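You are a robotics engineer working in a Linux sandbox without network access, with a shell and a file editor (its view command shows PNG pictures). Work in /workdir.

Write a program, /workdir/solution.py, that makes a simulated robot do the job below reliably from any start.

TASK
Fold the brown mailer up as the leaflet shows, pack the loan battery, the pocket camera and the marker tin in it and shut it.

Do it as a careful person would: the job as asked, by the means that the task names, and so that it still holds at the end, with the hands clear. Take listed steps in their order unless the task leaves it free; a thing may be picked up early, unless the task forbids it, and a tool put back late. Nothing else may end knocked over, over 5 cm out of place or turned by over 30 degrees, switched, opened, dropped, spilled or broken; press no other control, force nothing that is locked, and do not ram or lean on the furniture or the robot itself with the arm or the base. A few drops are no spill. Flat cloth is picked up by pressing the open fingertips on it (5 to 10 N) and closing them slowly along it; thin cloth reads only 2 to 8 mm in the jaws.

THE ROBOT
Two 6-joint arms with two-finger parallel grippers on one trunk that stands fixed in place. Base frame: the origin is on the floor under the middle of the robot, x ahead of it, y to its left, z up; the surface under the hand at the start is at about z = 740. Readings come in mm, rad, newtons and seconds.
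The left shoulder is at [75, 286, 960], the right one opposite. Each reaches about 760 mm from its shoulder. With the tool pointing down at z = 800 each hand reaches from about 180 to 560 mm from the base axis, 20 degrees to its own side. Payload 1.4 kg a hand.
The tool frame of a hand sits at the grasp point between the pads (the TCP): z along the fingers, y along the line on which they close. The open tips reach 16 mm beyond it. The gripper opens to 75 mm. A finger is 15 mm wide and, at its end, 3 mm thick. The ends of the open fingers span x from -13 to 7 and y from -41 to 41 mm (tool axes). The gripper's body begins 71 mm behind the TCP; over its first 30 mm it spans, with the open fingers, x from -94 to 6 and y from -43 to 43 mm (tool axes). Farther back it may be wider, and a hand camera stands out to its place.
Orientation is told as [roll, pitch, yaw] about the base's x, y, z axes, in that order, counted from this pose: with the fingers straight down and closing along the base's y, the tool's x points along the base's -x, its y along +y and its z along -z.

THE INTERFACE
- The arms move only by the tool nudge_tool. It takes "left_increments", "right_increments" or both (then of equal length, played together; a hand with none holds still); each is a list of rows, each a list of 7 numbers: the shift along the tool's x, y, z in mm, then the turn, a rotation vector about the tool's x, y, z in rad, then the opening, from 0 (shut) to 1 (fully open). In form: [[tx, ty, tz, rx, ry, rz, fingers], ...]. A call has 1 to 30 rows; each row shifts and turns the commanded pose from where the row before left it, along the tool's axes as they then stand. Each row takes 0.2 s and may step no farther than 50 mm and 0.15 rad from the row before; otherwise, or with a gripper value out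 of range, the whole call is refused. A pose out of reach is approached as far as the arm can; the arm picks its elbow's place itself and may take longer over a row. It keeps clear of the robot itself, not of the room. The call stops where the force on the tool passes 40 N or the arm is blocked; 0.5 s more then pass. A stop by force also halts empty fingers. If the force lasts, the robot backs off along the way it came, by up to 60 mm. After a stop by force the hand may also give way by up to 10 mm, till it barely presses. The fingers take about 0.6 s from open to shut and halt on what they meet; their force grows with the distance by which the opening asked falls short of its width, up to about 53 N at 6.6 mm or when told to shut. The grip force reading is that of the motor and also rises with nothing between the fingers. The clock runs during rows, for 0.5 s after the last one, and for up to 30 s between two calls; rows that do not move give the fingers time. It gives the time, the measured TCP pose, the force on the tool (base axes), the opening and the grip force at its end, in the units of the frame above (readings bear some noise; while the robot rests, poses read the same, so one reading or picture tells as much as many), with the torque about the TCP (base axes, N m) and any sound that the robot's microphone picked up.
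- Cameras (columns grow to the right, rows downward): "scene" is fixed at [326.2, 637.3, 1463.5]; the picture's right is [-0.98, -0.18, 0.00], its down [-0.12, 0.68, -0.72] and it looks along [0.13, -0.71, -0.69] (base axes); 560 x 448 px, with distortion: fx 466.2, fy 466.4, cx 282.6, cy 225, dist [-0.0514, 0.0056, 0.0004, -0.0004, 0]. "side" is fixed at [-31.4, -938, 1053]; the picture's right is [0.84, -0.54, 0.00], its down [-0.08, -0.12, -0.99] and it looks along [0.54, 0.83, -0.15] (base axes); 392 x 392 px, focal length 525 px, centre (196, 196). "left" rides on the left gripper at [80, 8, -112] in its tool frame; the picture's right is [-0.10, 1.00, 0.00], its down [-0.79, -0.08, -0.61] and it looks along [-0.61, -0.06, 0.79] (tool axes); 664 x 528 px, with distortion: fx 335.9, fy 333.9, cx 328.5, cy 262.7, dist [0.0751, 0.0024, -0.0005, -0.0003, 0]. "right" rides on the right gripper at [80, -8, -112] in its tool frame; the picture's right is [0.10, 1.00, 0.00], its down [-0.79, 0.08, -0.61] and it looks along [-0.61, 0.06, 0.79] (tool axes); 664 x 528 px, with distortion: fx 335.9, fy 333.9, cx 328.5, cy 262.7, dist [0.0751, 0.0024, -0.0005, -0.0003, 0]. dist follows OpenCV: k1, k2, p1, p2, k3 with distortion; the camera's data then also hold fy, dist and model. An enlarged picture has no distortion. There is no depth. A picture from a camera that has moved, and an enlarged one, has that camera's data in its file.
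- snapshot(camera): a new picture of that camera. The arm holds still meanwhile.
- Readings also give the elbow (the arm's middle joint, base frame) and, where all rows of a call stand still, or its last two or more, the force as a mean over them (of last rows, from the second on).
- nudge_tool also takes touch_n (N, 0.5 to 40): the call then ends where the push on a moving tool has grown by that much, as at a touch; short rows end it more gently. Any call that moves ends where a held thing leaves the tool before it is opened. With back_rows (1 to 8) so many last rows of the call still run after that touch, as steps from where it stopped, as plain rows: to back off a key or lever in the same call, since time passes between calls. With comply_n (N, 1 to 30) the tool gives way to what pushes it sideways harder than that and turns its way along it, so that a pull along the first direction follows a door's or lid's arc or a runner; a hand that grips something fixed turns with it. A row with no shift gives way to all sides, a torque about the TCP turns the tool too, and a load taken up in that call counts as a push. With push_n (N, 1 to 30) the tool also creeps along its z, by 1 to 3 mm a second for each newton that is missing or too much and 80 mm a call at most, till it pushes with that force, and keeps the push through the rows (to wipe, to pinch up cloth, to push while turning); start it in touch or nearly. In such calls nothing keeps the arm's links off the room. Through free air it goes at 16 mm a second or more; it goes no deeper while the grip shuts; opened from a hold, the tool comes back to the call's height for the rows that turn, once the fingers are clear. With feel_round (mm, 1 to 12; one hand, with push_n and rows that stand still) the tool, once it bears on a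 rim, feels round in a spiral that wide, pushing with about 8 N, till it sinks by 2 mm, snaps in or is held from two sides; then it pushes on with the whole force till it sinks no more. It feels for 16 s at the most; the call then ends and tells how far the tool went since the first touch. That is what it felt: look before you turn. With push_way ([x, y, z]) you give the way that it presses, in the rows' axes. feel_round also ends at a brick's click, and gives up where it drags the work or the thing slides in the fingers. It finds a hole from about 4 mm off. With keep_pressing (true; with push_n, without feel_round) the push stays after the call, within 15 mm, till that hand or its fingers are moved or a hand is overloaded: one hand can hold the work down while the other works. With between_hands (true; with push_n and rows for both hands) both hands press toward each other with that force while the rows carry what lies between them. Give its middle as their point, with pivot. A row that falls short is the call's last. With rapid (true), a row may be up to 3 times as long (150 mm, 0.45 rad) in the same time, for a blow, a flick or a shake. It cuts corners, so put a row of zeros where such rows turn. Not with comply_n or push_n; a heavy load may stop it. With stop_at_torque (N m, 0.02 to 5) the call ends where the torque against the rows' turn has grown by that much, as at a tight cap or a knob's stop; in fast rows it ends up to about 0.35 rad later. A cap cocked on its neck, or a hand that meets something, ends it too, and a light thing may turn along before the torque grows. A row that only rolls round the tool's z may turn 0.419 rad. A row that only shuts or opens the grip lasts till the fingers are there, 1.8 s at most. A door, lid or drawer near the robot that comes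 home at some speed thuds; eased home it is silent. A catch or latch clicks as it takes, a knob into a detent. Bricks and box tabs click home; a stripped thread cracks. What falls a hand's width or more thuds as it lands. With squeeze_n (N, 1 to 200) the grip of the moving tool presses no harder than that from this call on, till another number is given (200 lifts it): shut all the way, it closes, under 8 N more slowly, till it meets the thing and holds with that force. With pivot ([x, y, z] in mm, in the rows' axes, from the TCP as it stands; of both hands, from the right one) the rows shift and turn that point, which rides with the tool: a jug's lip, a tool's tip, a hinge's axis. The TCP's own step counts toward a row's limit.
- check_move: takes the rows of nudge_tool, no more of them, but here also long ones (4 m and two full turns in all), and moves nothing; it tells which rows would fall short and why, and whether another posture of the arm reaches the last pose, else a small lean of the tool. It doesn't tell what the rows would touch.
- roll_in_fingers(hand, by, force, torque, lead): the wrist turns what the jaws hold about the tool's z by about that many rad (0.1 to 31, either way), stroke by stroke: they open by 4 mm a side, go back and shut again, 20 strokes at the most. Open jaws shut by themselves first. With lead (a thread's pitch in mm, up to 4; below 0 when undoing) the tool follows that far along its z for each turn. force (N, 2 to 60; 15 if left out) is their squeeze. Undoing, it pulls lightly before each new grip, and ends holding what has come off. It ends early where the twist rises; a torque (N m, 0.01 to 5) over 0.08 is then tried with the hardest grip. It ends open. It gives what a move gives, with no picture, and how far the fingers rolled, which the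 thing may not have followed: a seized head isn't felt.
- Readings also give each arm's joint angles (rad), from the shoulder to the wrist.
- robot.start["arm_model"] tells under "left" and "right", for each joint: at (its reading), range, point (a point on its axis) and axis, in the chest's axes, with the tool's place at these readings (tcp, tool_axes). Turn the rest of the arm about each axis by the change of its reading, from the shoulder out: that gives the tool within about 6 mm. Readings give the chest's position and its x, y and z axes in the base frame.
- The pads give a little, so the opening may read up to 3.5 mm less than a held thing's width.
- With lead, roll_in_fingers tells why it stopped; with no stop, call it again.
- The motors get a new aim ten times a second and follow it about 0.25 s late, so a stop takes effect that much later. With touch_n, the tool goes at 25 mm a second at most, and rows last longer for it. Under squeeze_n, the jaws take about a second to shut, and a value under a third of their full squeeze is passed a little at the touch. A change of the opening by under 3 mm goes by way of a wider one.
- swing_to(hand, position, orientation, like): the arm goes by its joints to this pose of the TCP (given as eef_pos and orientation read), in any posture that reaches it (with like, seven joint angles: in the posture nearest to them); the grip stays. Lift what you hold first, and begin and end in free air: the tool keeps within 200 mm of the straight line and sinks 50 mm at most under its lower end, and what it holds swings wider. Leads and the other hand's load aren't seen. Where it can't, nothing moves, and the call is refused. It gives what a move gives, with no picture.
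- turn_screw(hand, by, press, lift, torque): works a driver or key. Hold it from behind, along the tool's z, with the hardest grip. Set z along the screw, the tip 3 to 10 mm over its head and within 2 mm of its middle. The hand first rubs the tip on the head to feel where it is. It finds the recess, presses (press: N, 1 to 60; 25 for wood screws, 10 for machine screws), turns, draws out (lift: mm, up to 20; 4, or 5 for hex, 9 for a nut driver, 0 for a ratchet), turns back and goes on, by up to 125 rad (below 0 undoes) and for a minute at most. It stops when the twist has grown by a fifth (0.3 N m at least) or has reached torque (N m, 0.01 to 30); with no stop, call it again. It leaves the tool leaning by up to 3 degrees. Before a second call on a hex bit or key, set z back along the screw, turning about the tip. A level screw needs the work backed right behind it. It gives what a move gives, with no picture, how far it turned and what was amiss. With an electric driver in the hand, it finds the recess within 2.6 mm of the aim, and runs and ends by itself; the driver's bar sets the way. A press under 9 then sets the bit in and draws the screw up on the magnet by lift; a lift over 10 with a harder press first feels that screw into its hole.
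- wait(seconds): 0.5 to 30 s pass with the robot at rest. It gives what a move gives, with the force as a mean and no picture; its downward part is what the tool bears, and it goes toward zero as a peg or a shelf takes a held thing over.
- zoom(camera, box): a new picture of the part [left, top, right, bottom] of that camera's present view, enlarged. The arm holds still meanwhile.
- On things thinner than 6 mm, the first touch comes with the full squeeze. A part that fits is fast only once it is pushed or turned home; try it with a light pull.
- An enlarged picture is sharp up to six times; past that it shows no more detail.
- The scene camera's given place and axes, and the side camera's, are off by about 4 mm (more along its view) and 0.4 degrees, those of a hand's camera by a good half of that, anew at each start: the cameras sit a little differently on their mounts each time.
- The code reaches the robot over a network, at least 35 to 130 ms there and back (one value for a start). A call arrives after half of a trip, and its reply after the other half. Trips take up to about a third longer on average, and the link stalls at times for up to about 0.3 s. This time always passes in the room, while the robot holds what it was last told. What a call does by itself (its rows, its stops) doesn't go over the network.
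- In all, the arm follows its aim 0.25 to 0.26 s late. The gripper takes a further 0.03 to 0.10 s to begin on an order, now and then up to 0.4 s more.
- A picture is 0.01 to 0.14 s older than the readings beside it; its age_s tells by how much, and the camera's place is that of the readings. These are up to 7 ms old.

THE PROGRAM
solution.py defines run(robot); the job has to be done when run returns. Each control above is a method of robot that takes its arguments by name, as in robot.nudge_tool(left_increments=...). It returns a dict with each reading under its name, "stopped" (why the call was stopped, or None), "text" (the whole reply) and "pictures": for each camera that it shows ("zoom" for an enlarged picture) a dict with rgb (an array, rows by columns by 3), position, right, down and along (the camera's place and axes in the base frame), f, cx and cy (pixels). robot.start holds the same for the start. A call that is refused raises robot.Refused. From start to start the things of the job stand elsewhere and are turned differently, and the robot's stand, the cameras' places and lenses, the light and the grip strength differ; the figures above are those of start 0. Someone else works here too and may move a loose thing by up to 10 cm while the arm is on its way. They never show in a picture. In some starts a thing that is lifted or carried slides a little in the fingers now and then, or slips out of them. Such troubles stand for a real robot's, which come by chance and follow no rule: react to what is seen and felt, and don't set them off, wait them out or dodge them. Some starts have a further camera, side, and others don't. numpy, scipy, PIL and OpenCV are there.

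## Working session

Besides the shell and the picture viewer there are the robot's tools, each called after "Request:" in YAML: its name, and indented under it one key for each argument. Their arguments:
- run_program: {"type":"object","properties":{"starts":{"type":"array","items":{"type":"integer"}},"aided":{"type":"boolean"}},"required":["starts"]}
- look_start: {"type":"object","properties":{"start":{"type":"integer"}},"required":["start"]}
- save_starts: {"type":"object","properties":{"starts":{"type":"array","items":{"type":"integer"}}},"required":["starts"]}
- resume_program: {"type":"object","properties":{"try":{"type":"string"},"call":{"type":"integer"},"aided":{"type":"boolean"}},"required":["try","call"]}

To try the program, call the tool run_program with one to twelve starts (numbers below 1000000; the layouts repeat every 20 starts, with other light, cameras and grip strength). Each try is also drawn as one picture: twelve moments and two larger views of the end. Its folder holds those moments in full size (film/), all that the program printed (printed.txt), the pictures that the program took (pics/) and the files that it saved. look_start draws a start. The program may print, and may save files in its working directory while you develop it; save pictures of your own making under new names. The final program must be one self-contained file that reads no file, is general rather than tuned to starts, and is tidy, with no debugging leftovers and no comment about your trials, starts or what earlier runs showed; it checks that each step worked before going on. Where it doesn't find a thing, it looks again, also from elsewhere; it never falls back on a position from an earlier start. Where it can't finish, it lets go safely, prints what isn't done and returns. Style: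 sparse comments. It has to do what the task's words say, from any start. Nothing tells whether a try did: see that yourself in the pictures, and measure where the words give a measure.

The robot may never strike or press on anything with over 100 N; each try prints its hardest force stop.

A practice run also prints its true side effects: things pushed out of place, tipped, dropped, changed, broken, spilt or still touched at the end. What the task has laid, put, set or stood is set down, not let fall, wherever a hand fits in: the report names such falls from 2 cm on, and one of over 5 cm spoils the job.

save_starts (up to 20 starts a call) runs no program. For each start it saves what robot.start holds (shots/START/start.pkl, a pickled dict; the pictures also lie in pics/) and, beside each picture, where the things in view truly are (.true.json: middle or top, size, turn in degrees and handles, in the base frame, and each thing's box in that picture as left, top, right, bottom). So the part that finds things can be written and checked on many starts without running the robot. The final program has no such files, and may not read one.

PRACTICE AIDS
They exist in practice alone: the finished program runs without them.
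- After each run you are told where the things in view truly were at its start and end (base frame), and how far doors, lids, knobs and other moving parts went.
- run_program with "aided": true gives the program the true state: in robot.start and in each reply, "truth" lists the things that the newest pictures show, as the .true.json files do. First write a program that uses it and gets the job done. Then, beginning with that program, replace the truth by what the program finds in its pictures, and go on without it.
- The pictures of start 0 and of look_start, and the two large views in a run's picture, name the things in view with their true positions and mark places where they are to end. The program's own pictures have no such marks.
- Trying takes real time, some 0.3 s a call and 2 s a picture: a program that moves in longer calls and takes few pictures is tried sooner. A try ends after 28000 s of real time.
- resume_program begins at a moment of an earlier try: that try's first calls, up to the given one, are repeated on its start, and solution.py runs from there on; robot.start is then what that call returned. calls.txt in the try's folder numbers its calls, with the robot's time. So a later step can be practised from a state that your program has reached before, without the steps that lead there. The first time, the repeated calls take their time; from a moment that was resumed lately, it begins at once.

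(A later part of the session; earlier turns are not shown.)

```bash
cd /workdir; ls; ls dev; wc -l dev/[a-k]_*.py; for s in 0 3; do echo == $s; grep -v "FOUND\|MISSED\|support" runs/058_start$s/notes.txt | cut -c1-220 | head -60; done
```

```text
dev
pics
runs
shots
solution.py
start0
__pycache__
a_kin.py
att.py
b_model.py
build.py
c1.py
c2.py
c2b.py
c3.py
c4.py
c5.py
c_vision.py
d_rig.py
devtools.py
dry.py
e1.py
e_setup.py
ed1.py
f_track.py
fit_004_start1.pkl
fit_004_start16.pkl
g_bench.py
geo.py
h_items.py
i_fold.py
it1.py
it2.py
j_shut.py
k_job.py
kin0.py
lag.py
lag2.py
lag3.py
lag4.py
lag5.py
lib.py
low.npy
mont.py
off.py
old
p2.py
p3.py
pr.py
q.py
rho.py
rig0.py
s1.py
s2.py
s3.py
s4.py
sets.pkl
t1.py
t2.py
t3.py
t4.py
t5.py
t6.py
t7.py
x1.py
x10.py
x11.py
x12.py
x2.py
x3.py
x4.py
x5.py
x6.py
x7.py
x8.py
x9.py
  153 dev/a_kin.py
   77 dev/b_model.py
  167 dev/c_vision.py
  233 dev/d_rig.py
   77 dev/e_setup.py
  156 dev/f_track.py
  246 dev/g_bench.py
  357 dev/h_items.py
  332 dev/i_fold.py
   96 dev/j_shut.py
  133 dev/k_job.py
 2027 total
== 0
   34 misfit 12 [0.4 0.5 0.5 0.5 0.6 0.6 0.7 0.8 0.8 0.8 0.8 0.8]
   35 scene [-9.1 -5.4 11.5  0.4  0.   1.2]
   35 off [ 8.8 -2.6  0.   0.   0.  -0.3]
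   51 table 248.0 -302.5 327.5 -1 [398.    3.1]
   56 hover tin 1.0 [ 1.  -0.5  0. ]
   59 width tin 44.3
   60 width tin 44.3
   61 put tin [ 0.2  0.4 -1.3]
   70 drag (array([-178. ,    0. ,    1.6]), array([178. ,   0. ,   1.6])) 1.0 1.0 [[-3.2  1.1 -0.4]
 [13.6  8.3  0.1]]
  77 SEE  | moved 1,9,-4 | err -1.9,-1.0,-0.5  0.1s t=114 
   81 drag (array([-178. ,    0. ,    1.6]), array([178. ,   0. ,   1.6])) 1.0 1.0 [[-7.4  2.1 -0.2]
 [16.6  3.4  0.2]]
  88 SEE  | moved -0,5,1 | err -0.9,-1.3,-1.2  0.1s t=133 
   93 hover battery 0.99 [-0.1 -0.5  0. ]
   96 width battery 39.7
   97 width battery 39.7
   98 put battery [-1.1 -0.5 -2.9]
   113 misfit 16 [0.4 0.5 0.5 0.5 0.6 0.6 0.6 0.8 0.8 0.8 0.8 0.8 0.8 0.9 1.  1. ]
   114 scene [-11.6  -1.4  13.2   0.2  -0.2   1.2]
   114 off [ 9.2  1.6  0.   0.   0.  -1.2]
  119 SEE  | moved -0,0,0 | err -2.4,-2.0,0.0  0.1s t=190 
CK prepared 119 t 190.0
   120 prepared:   | 2,2,-0 tilt 0
   120 STEP start the front and back creases
   120 STEP lift a side flap
   123 hold -1 [ 0.3  1.  -1.7]
  131 SEE  | moved 2,2,-0 | err -2.3,-1.2,0.2  0.1s t=213 
   136 pinched 0.0:   | 2,1,-0 tilt 0
While trying to start the front and back creases: the fingers missed the card
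  143 SEE  | moved 2,1,-0 | err -0.9,-1.7,-0.1 t+:+7 0.2s t=233 
   143 STEP start the front and back creases
   143 STEP lift a side flap
   146 hold -1 [ 0.5  1.1 -1.3]
  154 SEE  | moved 1,2,0 | err -0.7,-1.3,0.1  0.1s t=256 
   159 pinched 1.1:  o+=4 t+=32 i+=8 | 1,1,-0 tilt 0
   163 lifted:  t+=30 i+=6 | 3,-4,-2 tilt 21
   167 propped:  o+=9 t+=23 i+=3 w-=3 | 32,5,-5 tilt 10
   168 settle right False 63.0
While trying to start the front and back creases: stopped in row 3 (right hand): the arm was blocked; the commanded pose is now the measured one
   HEARD 170 thud
   172 settle right True 15.6
   175 settle left True 4.4
   180 searched 0 51
  180 SEE  | moved 62,-200,-116 | err -109.9,32.8,141.1  1.1s t=298 TRACKBAD
   180 STEP start the front and back creases
   SHORT 181 right hand out of reach, approached as far as the arm can: row 22 (row 22: the arm would meet the robot's body; short by 12.0 mm and 0.122 rad)
   SHORT 182 right hand out of reach, approached as far as the arm can: row 1 (row 1: the arm would meet the robot's body; short by 13.0 mm and 0.122 rad)
   182 settle right True 169.4
   SHORT 183 right hand out of reach, approached as far as the arm can: row 1 (row 1: the arm would meet the robot's body; short by 13.0 mm and 0.105 rad)
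   183 settle right True 169.4
   SHORT 184 right hand out of reach, approached as far as the arm can: row 1 (row 1: the arm would meet the robot's body; short by 12.0 mm and 0.105 rad)
   184 settle right True 169.3
   SHORT 185 right hand out of reach, approached as far as the arm can: row 1 (row 1: the arm would meet the robot's body; short by 12.0 mm and 0.105 rad)
   185 settle right True 169.3
   SHORT 186 right hand out of reach, approached as far as the arm can: row 1 (row 1: the arm would meet the robot's body; short by 13.0 mm and 0.105 rad)
While trying to start the front and back creases: the arm does not get there
   190 settle right True 208.2
   SHORT 191 right hand out of reach, approached as far as the arm can: row 5 (row 5: the arm would meet the robot's body; short by 13.0 mm and 0.087 rad)
   191 settle right True 147.4
== 3
   34 misfit 12 [0.4 0.5 0.6 0.6 0.6 0.6 0.7 0.7 0.8 0.9 1.  1.1]
   35 scene [ 4.7 -0.   3.6 -0.  -0.2 -0.8]
   35 off [-3.8 -1.8  0.   0.   0.   0.8]
   48 table 190.5 -390.0 235.0 1 [340.5 -15. ]
   53 hover battery 0.93 [2.  0.  0.3]
   56 width battery 39.8
   57 width battery 39.8
   58 put battery [-0.8  2.  -2.7]
   67 drag (array([-178. ,    0. ,    1.6]), array([115. ,  75. ,   1.6])) 1.0 1.0 [[-13.8   8.3   0.5]
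 [ 11.3  11.5   1. ]]
  74 SEE  | moved -9,10,1 | err -2.5,-1.0,0.4  0.1s t=113 
   78 drag (array([-178. ,    0. ,    1.6]), array([178. ,   0. ,   1.6])) 1.0 1.0 [[-3.5 -4.8 -0.7]
 [-6.5 -3.1  2.1]]
  85 SEE  | moved 4,-1,-0 | err -0.1,1.0,-1.0  0.1s t=132 
   90 hover tin 1.0 [-0.3 -1.   0. ]
   93 width tin 44.7
   94 width tin 44.7
   95 put tin [-1.8  0.6 -1.9]
   108 misfit 15 [0.4 0.4 0.5 0.5 0.6 0.6 0.7 0.7 0.8 0.8 0.9 0.9 1.  1.1 1.1]
   109 scene [ 1.3 -0.5  1.  -0.  -0.2 -0.8]
   109 off [-5.3 -3.   0.   0.   0.   0.6]
  114 SEE  | moved 0,0,0 | err -0.9,0.1,-0.6  0.1s t=183 
CK prepared 114 t 182.8
   115 prepared:   | 1,-0,1 tilt 0
   115 STEP start the front and back creases
   115 STEP lift a side flap
   118 hold 1 [-0.1  2.  -0.4]
  126 SEE  | moved 1,-0,1 | err -0.7,0.0,-0.4  0.1s t=206 
   131 pinched 1.1:  o-=4 t-=32 i-=8 | 1,-0,0 tilt 0
   135 lifted:  i-=5 | -2,-4,1 tilt 21
   139 propped:  w+=13 o-=8 t-=24 i-=2 | -38,0,4 tilt 9
   140 settle left False 89.4
   SHORT 141 left hand out of reach, approached as far as the arm can: row 2 (row 2: the arm would meet the robot's body; short by 11.0 mm and 0.052 rad)
   141 settle left True 86.5
   SHORT 142 left hand out of reach, approached as far as the arm can: row 1 (row 1: the arm would meet the robot's body; short by 17.0 mm and 0.087 rad)
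   142 settle left True 86.4
   SHORT 143 left hand out of reach, approached as far as the arm can: row 1 (row 1: the arm would meet the robot's body; short by 21.0 mm and 0.087 rad)
   143 settle left True 86.1
   SHORT 144 left hand out of reach, approached as far as the arm can: row 1 (row 1: the arm would meet the robot's body; short by 26.0 mm and 0.122 rad)
While trying to start the front and back creases: the arm does not get there
   HEARD 146 thud
   147 settle left True 24.7
   153 searched 1 104
  153 SEE  | moved 364,-239,-52 | err -432.1,-319.3,-2.4  1.1s t=250 TRACKBAD
   153 STEP start the front and back creases
   153 realign 441 52
   SHORT 157 left hand out of reach, approached as far as the arm can: row 13 (row 13: the arm would meet the other arm; short by 20.0 mm and 0.052 rad)
   157 settle left True 147.5
   SHORT 158 left hand out of reach, approached as far as the arm can: row 1 (row 1: the arm would meet the other arm; short by 26.0 mm and 0.035 rad)
   158 settle left True 147.2
   SHORT 159 left hand out of reach, approached as far as the arm can: row 1 (row 1: the arm would meet the other arm; short by 26.0 mm and 0.035 rad)
   159 settle left True 147.2
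   SHORT 160 left hand out of reach, approached as far as the arm can: row 1 (row 1: the arm would meet the other arm; short by 28.0 mm and 0.035 rad)
   160 settle left True 147.1
   SHORT 161 left hand out of reach, approached as far as the arm can: row 1 (row 1: the arm would meet the other arm; short by 26.0 mm and 0.035 rad)
While trying to start the front and back creases: the arm does not get there
   SHORT 162 right hand out of reach, approached as far as the arm can: row 3 (row 3: the arm would meet the other arm; short by 16.0 mm and 0.017 rad)
   164 settle right True 75.0
   165 settle right False 13.8
   167 settle right False 16.4
```

```bash
cd /workdir/dev; cat d_rig.py g_bench.py
```

```text
# ---------------------------------------------------------------- the two arms

class Unfinished(Exception):
    """The job cannot be finished."""


class Mishap(Exception):
    """A step went wrong; it may be tried again."""


# An arm's errors: joint offsets, tool, base, link lengths, sag under its weight, play in the first joint.
ERROR_SPREAD = np.r_[[0.02, 0.02, 0.02, 0.05, 0.05, 0.05], [1.5] * 3, [0.004] * 3, [5, 5, 3, 0.008, 0.008, 1e-4], [1.5] * 2,
                     [0.001, 0.002, 0.004, 0.004], 0.001]
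ERROR_USUAL = np.r_[np.zeros(6), -1, np.zeros(13), [0.0005, 0.002, 0.004, 0.001], -0.0015]
SLACK = np.radians([0.15, 0.32, 0.3, 0.24, 0.22, 0.21])
TIP = vec(0, 0, 15.6)
FREE = np.zeros(3)


class Arm:
    """One arm's command and its calibration. Poses are true poses in the base frame unless named otherwise."""
    contact = TIP
    lost = False
    trims = 0

    def __init__(self, hand, start):
        self.hand = hand
        self.command = reading_of(start, hand)
        self.mount = inv(self.command) @ View(start['pictures'][hand]).given
        self.error = ERROR_USUAL.copy()
        self.lead = np.zeros(6)
        self.trim = np.zeros(6)
        self.aim = self.q = joints_of(start, hand)
        self.grip = 1.0
        self.push = np.zeros(3)

    def true(self, q, error=None, way=0.0):
        e = self.error if error is None else error
        sag = np.r_[e[24] * way, e[20:24] * (weight_torques(q) - [0, 9, 4, 0, 0, 0])[1:5], 0]
        return chain(self.hand, q + e[:6] + sag, e[12:18], e[18:20])[-1] @ nudged(e[6:12])

    def solve(self, T):
        """Joint readings for a pose, and their margin to the limits."""
        q = inverse(self.hand, T)[0] - self.error[:6]
        for _ in range(3):
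            q, margin = inverse(self.hand, T @ inv(self.true(q)) @ forward(self.hand, q))
        return q, margin

    @property
    def way(self):
        return self.lead[0] / SLACK[0]

    @property
    def pose(self):
        return self.true(self.q, way=self.way)

    @property
    def target(self):
        return self.true(self.aim)

    def row(self, T, grip, push):
        """The nudge row to a pose. Each joint's aim leads by its friction, and by what the push at the tips needs."""
        q = self.solve(T)[0]
        self.lead = np.clip(self.lead + 2 * (q - self.aim), -SLACK, SLACK)
        give = push @ jacobian(self.hand, q, self.contact) / 1000 / STIFFNESS
        command = forward(self.hand, np.clip(q + self.lead + self.trim + give, JOINT_LOW, JOINT_HIGH))
        step = inv(self.command) @ command
        shift, turn = step[:3, 3], rotvec(step[:3, :3])
        share = min(1.0, 49 / (np.linalg.norm(shift) + 1e-9), 0.148 / (np.linalg.norm(turn) + 1e-9))
        self.command = self.command @ pose(rot(share * turn), share * shift)
        self.aim, self.grip, self.push = q, grip, push
        return [float(x) for x in (*(share * shift), *(share * turn), np.clip(grip, 0, 1))]


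class Rig:
    def __init__(self, robot):
        self.robot = robot
        self.reply = robot.start
        self.arms = {hand: Arm(hand, robot.start) for hand in HANDS}
        self.gains = {}
        self.sightings, self.places = [], []
        self.clicks = 0
        self.scene = View(robot.start['pictures']['scene']).given
        self.scene_error = np.eye(4)

    def __getitem__(self, hand):
        return self.arms[hand]

    def read(self, reply):
        self.reply = reply
        self.clicks += 'click' in str(reply.get('heard'))
        for hand, arm in self.arms.items():
            arm.q = (joints_of(reply, hand) + inverse(hand, reading_of(reply, hand))[0]) / 2

    def play(self, paths, **options):
        """Runs lists of (pose, opening, push), one a row."""
        count = max(len(path) for path in paths.values())
        for first in range(0, count, 30):
            rows = {hand + '_increments': [self[hand].row(*path[min(i, len(path) - 1)])
                                           for i in range(first, min(count, first + 30))]
                    for hand, path in paths.items()}
            self.read(self.robot.nudge_tool(**rows, **options))
            for hand, arm in self.arms.items():
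                arm.lost |= hand + ' hand out of reach' in self.reply['text']
            if self.reply['stopped']:
                for hand, arm in self.arms.items():
                    arm.command, arm.aim = reading_of(self.reply, hand), arm.q
                    arm.lead, arm.push, arm.lost = np.zeros(6), FREE, True
                raise Mishap(self.reply['stopped'])

    def wait(self, seconds):
        self.read(self.robot.wait(seconds=seconds))

    def settle(self, hand):
        """In free air: brings the arm to where it was sent, and trims its command by what the readings show."""
        arm = self[hand]
        for _ in range(4):
            goal = arm.target
            distance = gap(goal, arm.pose)[0]
            loaded = arm.grip == 0 and self.width(hand) > 10
            if not arm.lost and distance < (12 if loaded else 6):
                if not loaded:
                    arm.trim = arm.trim + (arm.aim - arm.q) * max(0.15, 1 / (arm.trims + 2))
                    arm.trims += 1
                return
            note('settle', hand, arm.lost, round(distance, 1))
            arm.command = forward(hand, arm.q + arm.lead + arm.trim)
            arm.aim, arm.lost, arm.trims = arm.q, False, 0
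            self.move(hand, goal)
        if gap(arm.target, arm.pose)[0] > 15:
            raise Mishap('the arm does not get there')

    def line(self, hand, *stops, step=25, turn=0.11):
        """Straight legs through the stops. A stop is a pose, an opening, a push, or a tuple of those."""
        arm = self[hand]
        now, path = [arm.grip, arm.push, arm.target], []
        for stop in stops:
            new = list(now)
            for part in stop if isinstance(stop, tuple) else (stop,):
                new[np.ndim(part)] = part
            distance, angle = gap(now[2], new[2])
            n = int(np.ceil(max(distance / step, angle / turn, abs(new[0] - now[0]) * 3, np.linalg.norm(new[1] - now[1]) / 4, 0.5)))
            path += [(blend(now[2], new[2], t), now[0] + (new[0] - now[0]) * t, now[1] + (new[1] - now[1]) * t)
                     for t in np.arange(1, n + 1) / n]
            now = new
        return path

    def sweep(self, hand, goal, grip=None, start=None):
        """A path that is straight in the joint angles."""
        arm = self[hand]
        a, b = arm.aim if start is None else arm.solve(start)[0], arm.solve(goal)[0]
        fine = [arm.true(q) for q in np.linspace(a, b, 9)]
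        steps = np.array([gap(A, B) for A, B in zip(fine, fine[1:])])
        n = int(np.ceil(8 * (steps / [38, 0.125]).max() + 0.01))
        return [(arm.true(q), arm.grip if grip is None else grip, FREE) for q in np.linspace(a, b, n + 1)[1:]]

    def move(self, hand, *stops, **pace):
        self.play({hand: self.line(hand, *stops, **pace)})

    def force(self, hand):
        return np.array(self.reply[hand + '_contact_force'], float)

    def width(self, hand):
        return self.reply[hand + '_grip_width']

    def grasp(self, hand, squeeze):
        """Shuts the fingers where they are; returns the width of what they hold."""
        self.play({hand: [(self[hand].target, 0.0, FREE)] * 6}, squeeze_n=squeeze)
        return self.width(hand)

    def look(self, camera, spot=None, radius=None):
        """A picture of a camera; of the scene camera also one that is enlarged round a spot."""
        if spot is None:
            picture = self.robot.snapshot(camera=camera)['pictures'][camera]
        else:
            whole = View(self.robot.start['pictures'][camera], self.scene_error @ self.scene)
            size = vec(*whole.rgb.shape[1::-1]) - 1
            half = size * min(0.5, radius * whole.focal[0] / np.linalg.norm(spot - whole.place[:3, 3]) / size[1])
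            middle = np.clip(whole.project(spot), half, size - half)
            picture = self.robot.zoom(camera=camera, box=np.r_[middle - half, middle + half].tolist())['pictures']['zoom']
        if camera not in self.gains:
            self.gains[camera] = colour_gains(View(picture))
        view = View(picture, None, self.gains[camera])
        view.place = self[camera].pose @ self[camera].mount if camera in HANDS else self.scene_error @ view.given
        return view

    def calibrate(self, blank):
        """Fits the arms' errors and the blank's places to all sightings; returns its newest place."""
        n, places = len(ERROR_SPREAD), self.places + [blank]
        noise = np.diag(np.r_[np.full(3, 0.4), np.full(3, 0.0015)] ** 2)

        def place(index, y):
            return places[index] @ planar(*(y * [8, 8, 0.016]), 0)

        def miss(sighting, y):
            hand, q, way, index, seen, _ = sighting
            camera = self[hand].true(q, ERROR_USUAL + y[:n] * ERROR_SPREAD, way) @ self[hand].mount
            return difference(inv(camera) @ place(index, y[n:]) @ inv(seen))
        x = np.r_[np.concatenate([(self[hand].error - ERROR_USUAL) / ERROR_SPREAD for hand in HANDS]), np.zeros(3 * len(places))]
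        for turn in range(5):
            normal, slope, sizes = np.eye(len(x)), x.copy(), []
            for sighting in self.sightings:
                own = np.r_[HANDS.index(sighting[0]) * n + np.arange(n), 2 * n + 3 * sighting[3] + np.arange(3)]
                r = miss(sighting, x[own])
                J = np.column_stack([miss(sighting, x[own] + d) - r for d in 0.01 * np.eye(n + 3)]) / 0.01
                weight = np.linalg.inv(sighting[5] + noise)
                sizes.append(np.sqrt(r @ weight @ r / 6))
                weight /= 1 + (sizes[-1] / 3) ** 2 if turn > 1 else 1
                normal[np.ix_(own, own)] += J.T @ weight @ J
                slope[own] += J.T @ weight @ r
            x -= np.linalg.solve(normal, slope)
        for hand, y in zip(HANDS, x[:2 * n].reshape(2, n)):
            self[hand].error = ERROR_USUAL + y * ERROR_SPREAD
        note('misfit', len(sizes), np.sort(sizes))
        self.places = [place(i, y) for i, y in enumerate(x[2 * n:].reshape(-1, 3))]
        return self.places[-1]


def tool_axes(z, x):
    z = unit(z)
    x = unit(np.asarray(x, float) - z * np.dot(x, z))
    return np.column_stack([x, np.cross(z, x), z])


def leaning(heading, lean, twist=0.0):
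    """Tool axes, in degrees: the fingers lean toward a heading; untwisted, the camera trails that heading."""
    return rot([0, 0, np.radians(heading)]) @ rot([0, -np.radians(lean), 0]) @ rot([0, 0, np.radians(twist)]) @ DOWN_AXES


def parked(hand):
    return pose(leaning(0, 0), [290, 330 * SIDE[hand], 960])


# ---------------------------------------------------------------- working at the mailer
# Side s is +1 for the right hand, which works at +u, and -1 for the left. Moves are written for the right hand
# and mirrored for the left. An attitude is (heading, lean, twist) in degrees; heading 0 points along v, 90 along -u.

HAND = {1: 'right', -1: 'left'}


def way(angle):
    return vec(np.cos(np.radians(angle)), np.sin(np.radians(angle)))


def shut_fingers():
    """Points on the outside of the shut fingers, in the tool frame."""
    z = np.r_[15.6, 14, np.arange(12, -58, -2.0)]
    back = np.interp(-z, [-15.6, -12, 10, 40, 58], [-6, -10, -32, -62, -90])
    half = np.interp(-z, [-15.6, -12, 10, 40, 58], [2.4, 3.8, 7.7, 20, 30])
    return np.vstack([np.column_stack([6 + t * (back - 6), s * half, z]) for t in np.linspace(0, 1, 6) for s in (1, -1)])


FINGERS = shut_fingers()
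PAD = vec(4, 0, 15.6)
MARK = {1: '+', -1: '-'}


class Bench:
    def __init__(self, rig, place):
        self.rig, self.place, self.home = rig, place, place
        self.angles = dict.fromkeys(NAMES[1:], 0.0)
        self.locked = []
        self.holds = {}
        self.things = {}

    def tip(self, s, point, attitude, contact=TIP):
        heading, lean, twist, outward = (*attitude, 0)[:4]
        R = self.place[:3, :3] @ rot([0, s * np.radians(outward), 0]) @ leaning(90 + s * heading, lean, s * twist)
        return pose(R, apply(self.place, np.multiply(point, [s, 1, 1])) - R @ np.multiply(contact, [1, s, 1]))

    def behind(self, s, panel, angles, spot, attitude, force=0.0, fixed='base', face=-1):
        """The pose and push with which the shut fingers bear on a panel's outer face, their tip behind a spot of it."""
        frames = panel_frames(angles)
        F = self.place @ inv(frames[fixed]) @ frames[panel]
        T = self.tip(s, (0, 0, 0), attitude)
        T = shifted(T, apply(F, [s * spot[0], spot[1], CARD / 2]) - apply(T, TIP))
        points = apply(inv(F) @ T, FINGERS)
        depth = (-face * (points[inside(PANELS[panel][3], points), 2] - CARD / 2)).max() + CARD / 2
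        return shifted(T, face * depth * F[:3, 2]), -face * force * F[:3, 2]

    def push(self, s, *force):
        return self.place[:3, :3] @ np.multiply(force, [s, 1, 1])

    def reached(self, s, contact=TIP):
        return apply(inv(self.place) @ self.rig[HAND[s]].pose, np.multiply(contact, [1, s, 1])) * [s, 1, 1]

    def go(self, s, *stops, **pace):
        self.rig.move(HAND[s], *stops, **pace)

    def bring(self, s, T, grip=None, above=30, clear=110):
        """Takes a hand over the top to a pose; it travels at the given height above the table at least."""
        rig, hand = self.rig, HAND[s]
        grip = rig[hand].grip if grip is None else grip
        self.holds.pop(s, None)
        now, over = rig[hand].target, shifted(T, above * UP)
        up, down = (shifted(X, max(0, TABLE + clear - X[2, 3]) * UP) for X in (now, over))
        path = rig.line(hand, FREE, up)
        if rig[hand].lost:
            rig.play({hand: path})
            rig.settle(hand)
            path = []
        rig.play({hand: path + rig.sweep(hand, down, grip, up) + [(X, grip, FREE) for X in between(down, over, 25)]})
        rig.settle(hand)
        if above:
            rig.move(hand, T, step=12)

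    def shift(self, s, *by, **pace):
        self.holds.pop(s, None)
        self.go(s, FREE, shifted(self.rig[HAND[s]].target, self.push(s, *by)), **pace)

    def hold(self, s, spot, attitude=(50, 36, 0), clear=110):
        """Presses the card down with the shut fingers."""
        if self.holds.get(s) != spot:
            self.bring(s, self.tip(s, (*spot, CARD + 1.0), attitude, PAD), 0.0, 15, clear)
            self.go(s, -14 * UP)
            self.holds[s] = spot
            note('hold', s, self.reached(s, PAD) - [*spot, CARD])

    def pinch(self, s, squeeze=40):
        """Shuts the fingers on card."""
        width = self.rig.grasp(HAND[s], squeeze)
        show(self, 'pinched %.1f' % width)
        if width < 0.5:
            raise Mishap('the fingers missed the card')

    def watch(self, s, attitude=(62, 36, 0), distance=340):
        """Takes a hand out of the way, to where its camera has the mailer in view."""
        arm = self.rig[HAND[s]]
        R = leaning(s * attitude[0], *attitude[1:])
        T = pose(R, np.clip(self.place[:3, 3], (370, -60, 0), (450, 60, TABLE)) + [10, 15 * s, 50]
                 - R @ (distance * unit([-0.36, 0, 1]) + arm.mount[:3, 3]))
        if gap(T, arm.target)[0] > 25:
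            self.bring(s, T, 1.0, 0, 130)

    def park(self):
        self.holds = {}
        self.rig.play({hand: self.rig.sweep(hand, parked(hand)) for hand in HANDS})
        for hand in HANDS:
            self.rig.settle(hand)

    def let_go(self):
        """Draws both hands back along their fingers, opening them a little first if they pinch."""
        self.holds = {}
        for s, hand in HAND.items():
            arm = self.rig[hand]
            if self.reached(s)[2] < 230:
                grip = min(1.0, self.rig.width(hand) / 75 + 0.15) if self.rig.width(hand) > 0.5 else 0.0
                try:
                    self.go(s, FREE, grip, shifted(arm.target @ pose(p=[0, 0, -55]), 15 * UP), step=12)
                except Mishap:
                    pass

    def inspect(self, ranges={}):
        """Measures the mailer anew; creases named in ranges may have come to lie anywhere in them."""
        free = [s for s in HAND if s not in self.holds]
        try:
            for s in sorted(free, key=lambda s: self.reached(s)[0]):
                self.watch(s)
        except Mishap:
            self.let_go()
            self.park()
        views = [self.rig.look('scene', apply(self.place, [0, 30, 40]), 230)] + [self.rig.look(HAND[s]) for s in free]
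        self.place, self.angles, errors = track(views, self.place, self.angles, ranges, self.locked)

    def ensure(self, what, done, act, ranges, tries=3, needed=True):
        """Acts till the measured crease angles say that it is done."""
        for _ in range(tries):
            if done(self.angles):
                return
            note('STEP', what)
            try:
                realign(self)
                act()
            except Mishap as mishap:
                print('While trying to ' + what + ':', mishap)
                self.let_go()
            self.inspect(ranges)
        if needed and not done(self.angles):
            raise Unfinished('could not ' + what)


def between(A, B, step):
    n = int(np.ceil(gap(A, B)[0] / step))
    return [blend(A, B, (i + 1) / n) for i in range(n)]


def heading_to(hand, p):
    return np.degrees(np.arctan2(p[1] - 300 * SIDE[hand], p[0] - 60))


def distance_to(hand, p):
    return np.hypot(p[0] - 60, p[1] - 300 * SIDE[hand])


# ---------------------------------------------------------------- sliding the blank

BLANK_MIDDLE = vec(0, 50, 0)
DRAG_SPOTS = [vec(s * u, v, CARD) for s in (1, -1) for u, v in ((178, 0), (122, 0), (60, -77), (115, -72), (115, 75), (105, 165), (50, 222))]


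def on_the_way(start, goal, t):
    """The blank's pose part of the way to a goal, turning about its middle."""
    a, b = apply(start, BLANK_MIDDLE), apply(goal, BLANK_MIDDLE)
    yaw = yaw_of(start) + t * wrap(yaw_of(goal) - yaw_of(start))
    return planar(*(a + t * (b - a))[:2], yaw) @ pose(p=-BLANK_MIDDLE)


def drag_lean(hand, p):
    return np.interp(distance_to(hand, p), (240, 330, 455, 575), (-12, 0, 0, 38))


def drag_pose(hand, p):
    R = leaning(heading_to(hand, p), drag_lean(hand, p))
    return pose(R, p - R @ PAD)


def drag_room(left, right, edge):
    """How much room two pressing fingertips have to spare, in mm."""
    spare = [left[1] - right[1] - 130, np.linalg.norm(left - right) - 220]
    for hand, p in zip(HANDS, (left, right)):
        ahead, aside = way(heading_to(hand, p))
        camera = p[0] - way(drag_lean(hand, p)) @ (106, 155) * ahead - 24 * abs(aside)
        spare += [p[0] - edge - 25, 575 - distance_to(hand, p), distance_to(hand, p) - 235, p[0] - 235, camera - 172]
    return min(spare)


def outward_room(hand, track):
    """Fingers that lean ever farther while they push outward dig in; so far out they may only come nearer."""
    far = distance_to(hand, np.transpose(track))
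    return np.where(far - np.minimum.accumulate(far) > 12, 460 - far, np.inf)


def plan_drag(start, goal, edge):
    """The two spots that carry the blank farthest toward the goal, and the share of the way."""
    shares, best = np.linspace(0, 1, 21), (0, 0, None)
    tracks = [[apply(on_the_way(start, goal, t), spot) for t in shares] for spot in DRAG_SPOTS]
    for a, left in zip(DRAG_SPOTS, tracks):
        for b, right in zip(DRAG_SPOTS, tracks):
            room = [drag_room(p, q, edge) for p, q in zip(left, right)]
            room = np.minimum.accumulate(np.minimum(room, np.minimum(outward_room('left', left), outward_room('right', right))))
            if room[0] > 0:
                last = (room > 0).sum() - 1
                best = max(best, (shares[last], min(room[last], 40) + np.linalg.norm(a - b) / 5, (a, b)), key=lambda x: x[:2])
    return best[2], best[0]


def drag(bench, goal, edge, press=4.5, friction=0.75):
    """Presses two fingertips on the blank and slides it toward the goal; they slip a little, so they aim beyond it."""
    rig, start = bench.rig, bench.place
    goal = on_the_way(start, goal, 1.08)
    spots, share = plan_drag(start, goal, edge)
    if not share:
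        raise Unfinished('the blank cannot be reached with both hands')

    def tracks(count):
        return np.array([[apply(on_the_way(start, goal, t), spot) for t in np.linspace(0, share, count)] for spot in spots])
    points = tracks(int(np.linalg.norm(np.diff(tracks(41), axis=1), axis=2).sum(1).max() / 14) + 3)
    steps = np.diff(points, axis=1)
    pushes = steps / np.maximum(np.linalg.norm(steps, axis=2), 2)[..., None] * friction * press - press * UP
    first = {hand: drag_pose(hand, p) for hand, p in zip(HANDS, points[:, 0])}
    bench.park()
    rig.play({hand: rig.sweep(hand, shifted(first[hand], 70 * UP), 0.0) for hand in HANDS})
    rig.play({hand: rig.line(hand, shifted(first[hand], 15 * UP), first[hand], -press * UP, step=14) for hand in HANDS})
    try:
        for i in range(0, steps.shape[1], 10):
            rig.play({hand: [(drag_pose(hand, p), 0.0, f) for p, f in zip(P[i + 1:i + 11], F[i:i + 10])]
                      for hand, P, F in zip(HANDS, points, pushes)})
            if max(gap(rig[hand].pose, rig[hand].target)[0] for hand in HANDS) > 25:
                break
    finally:
        ends = np.array([apply(rig[hand].pose, PAD) for hand in HANDS])
        done = np.linalg.norm(points - ends[:, None], axis=2).sum(0).argmin() / steps.shape[1]
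        bench.place = on_the_way(start, goal, 0.9 * share * done)
        note('drag', spots, share, done, ends - points[:, -1])
    lifted = {hand: shifted(drag_pose(hand, vec(*p[:2], TABLE)), 70 * UP) for hand, p in zip(HANDS, ends)}
    rig.play({hand: rig.line(hand, (shifted(lifted[hand], -66 * UP), FREE), lifted[hand]) for hand in HANDS})
    bench.park()
```

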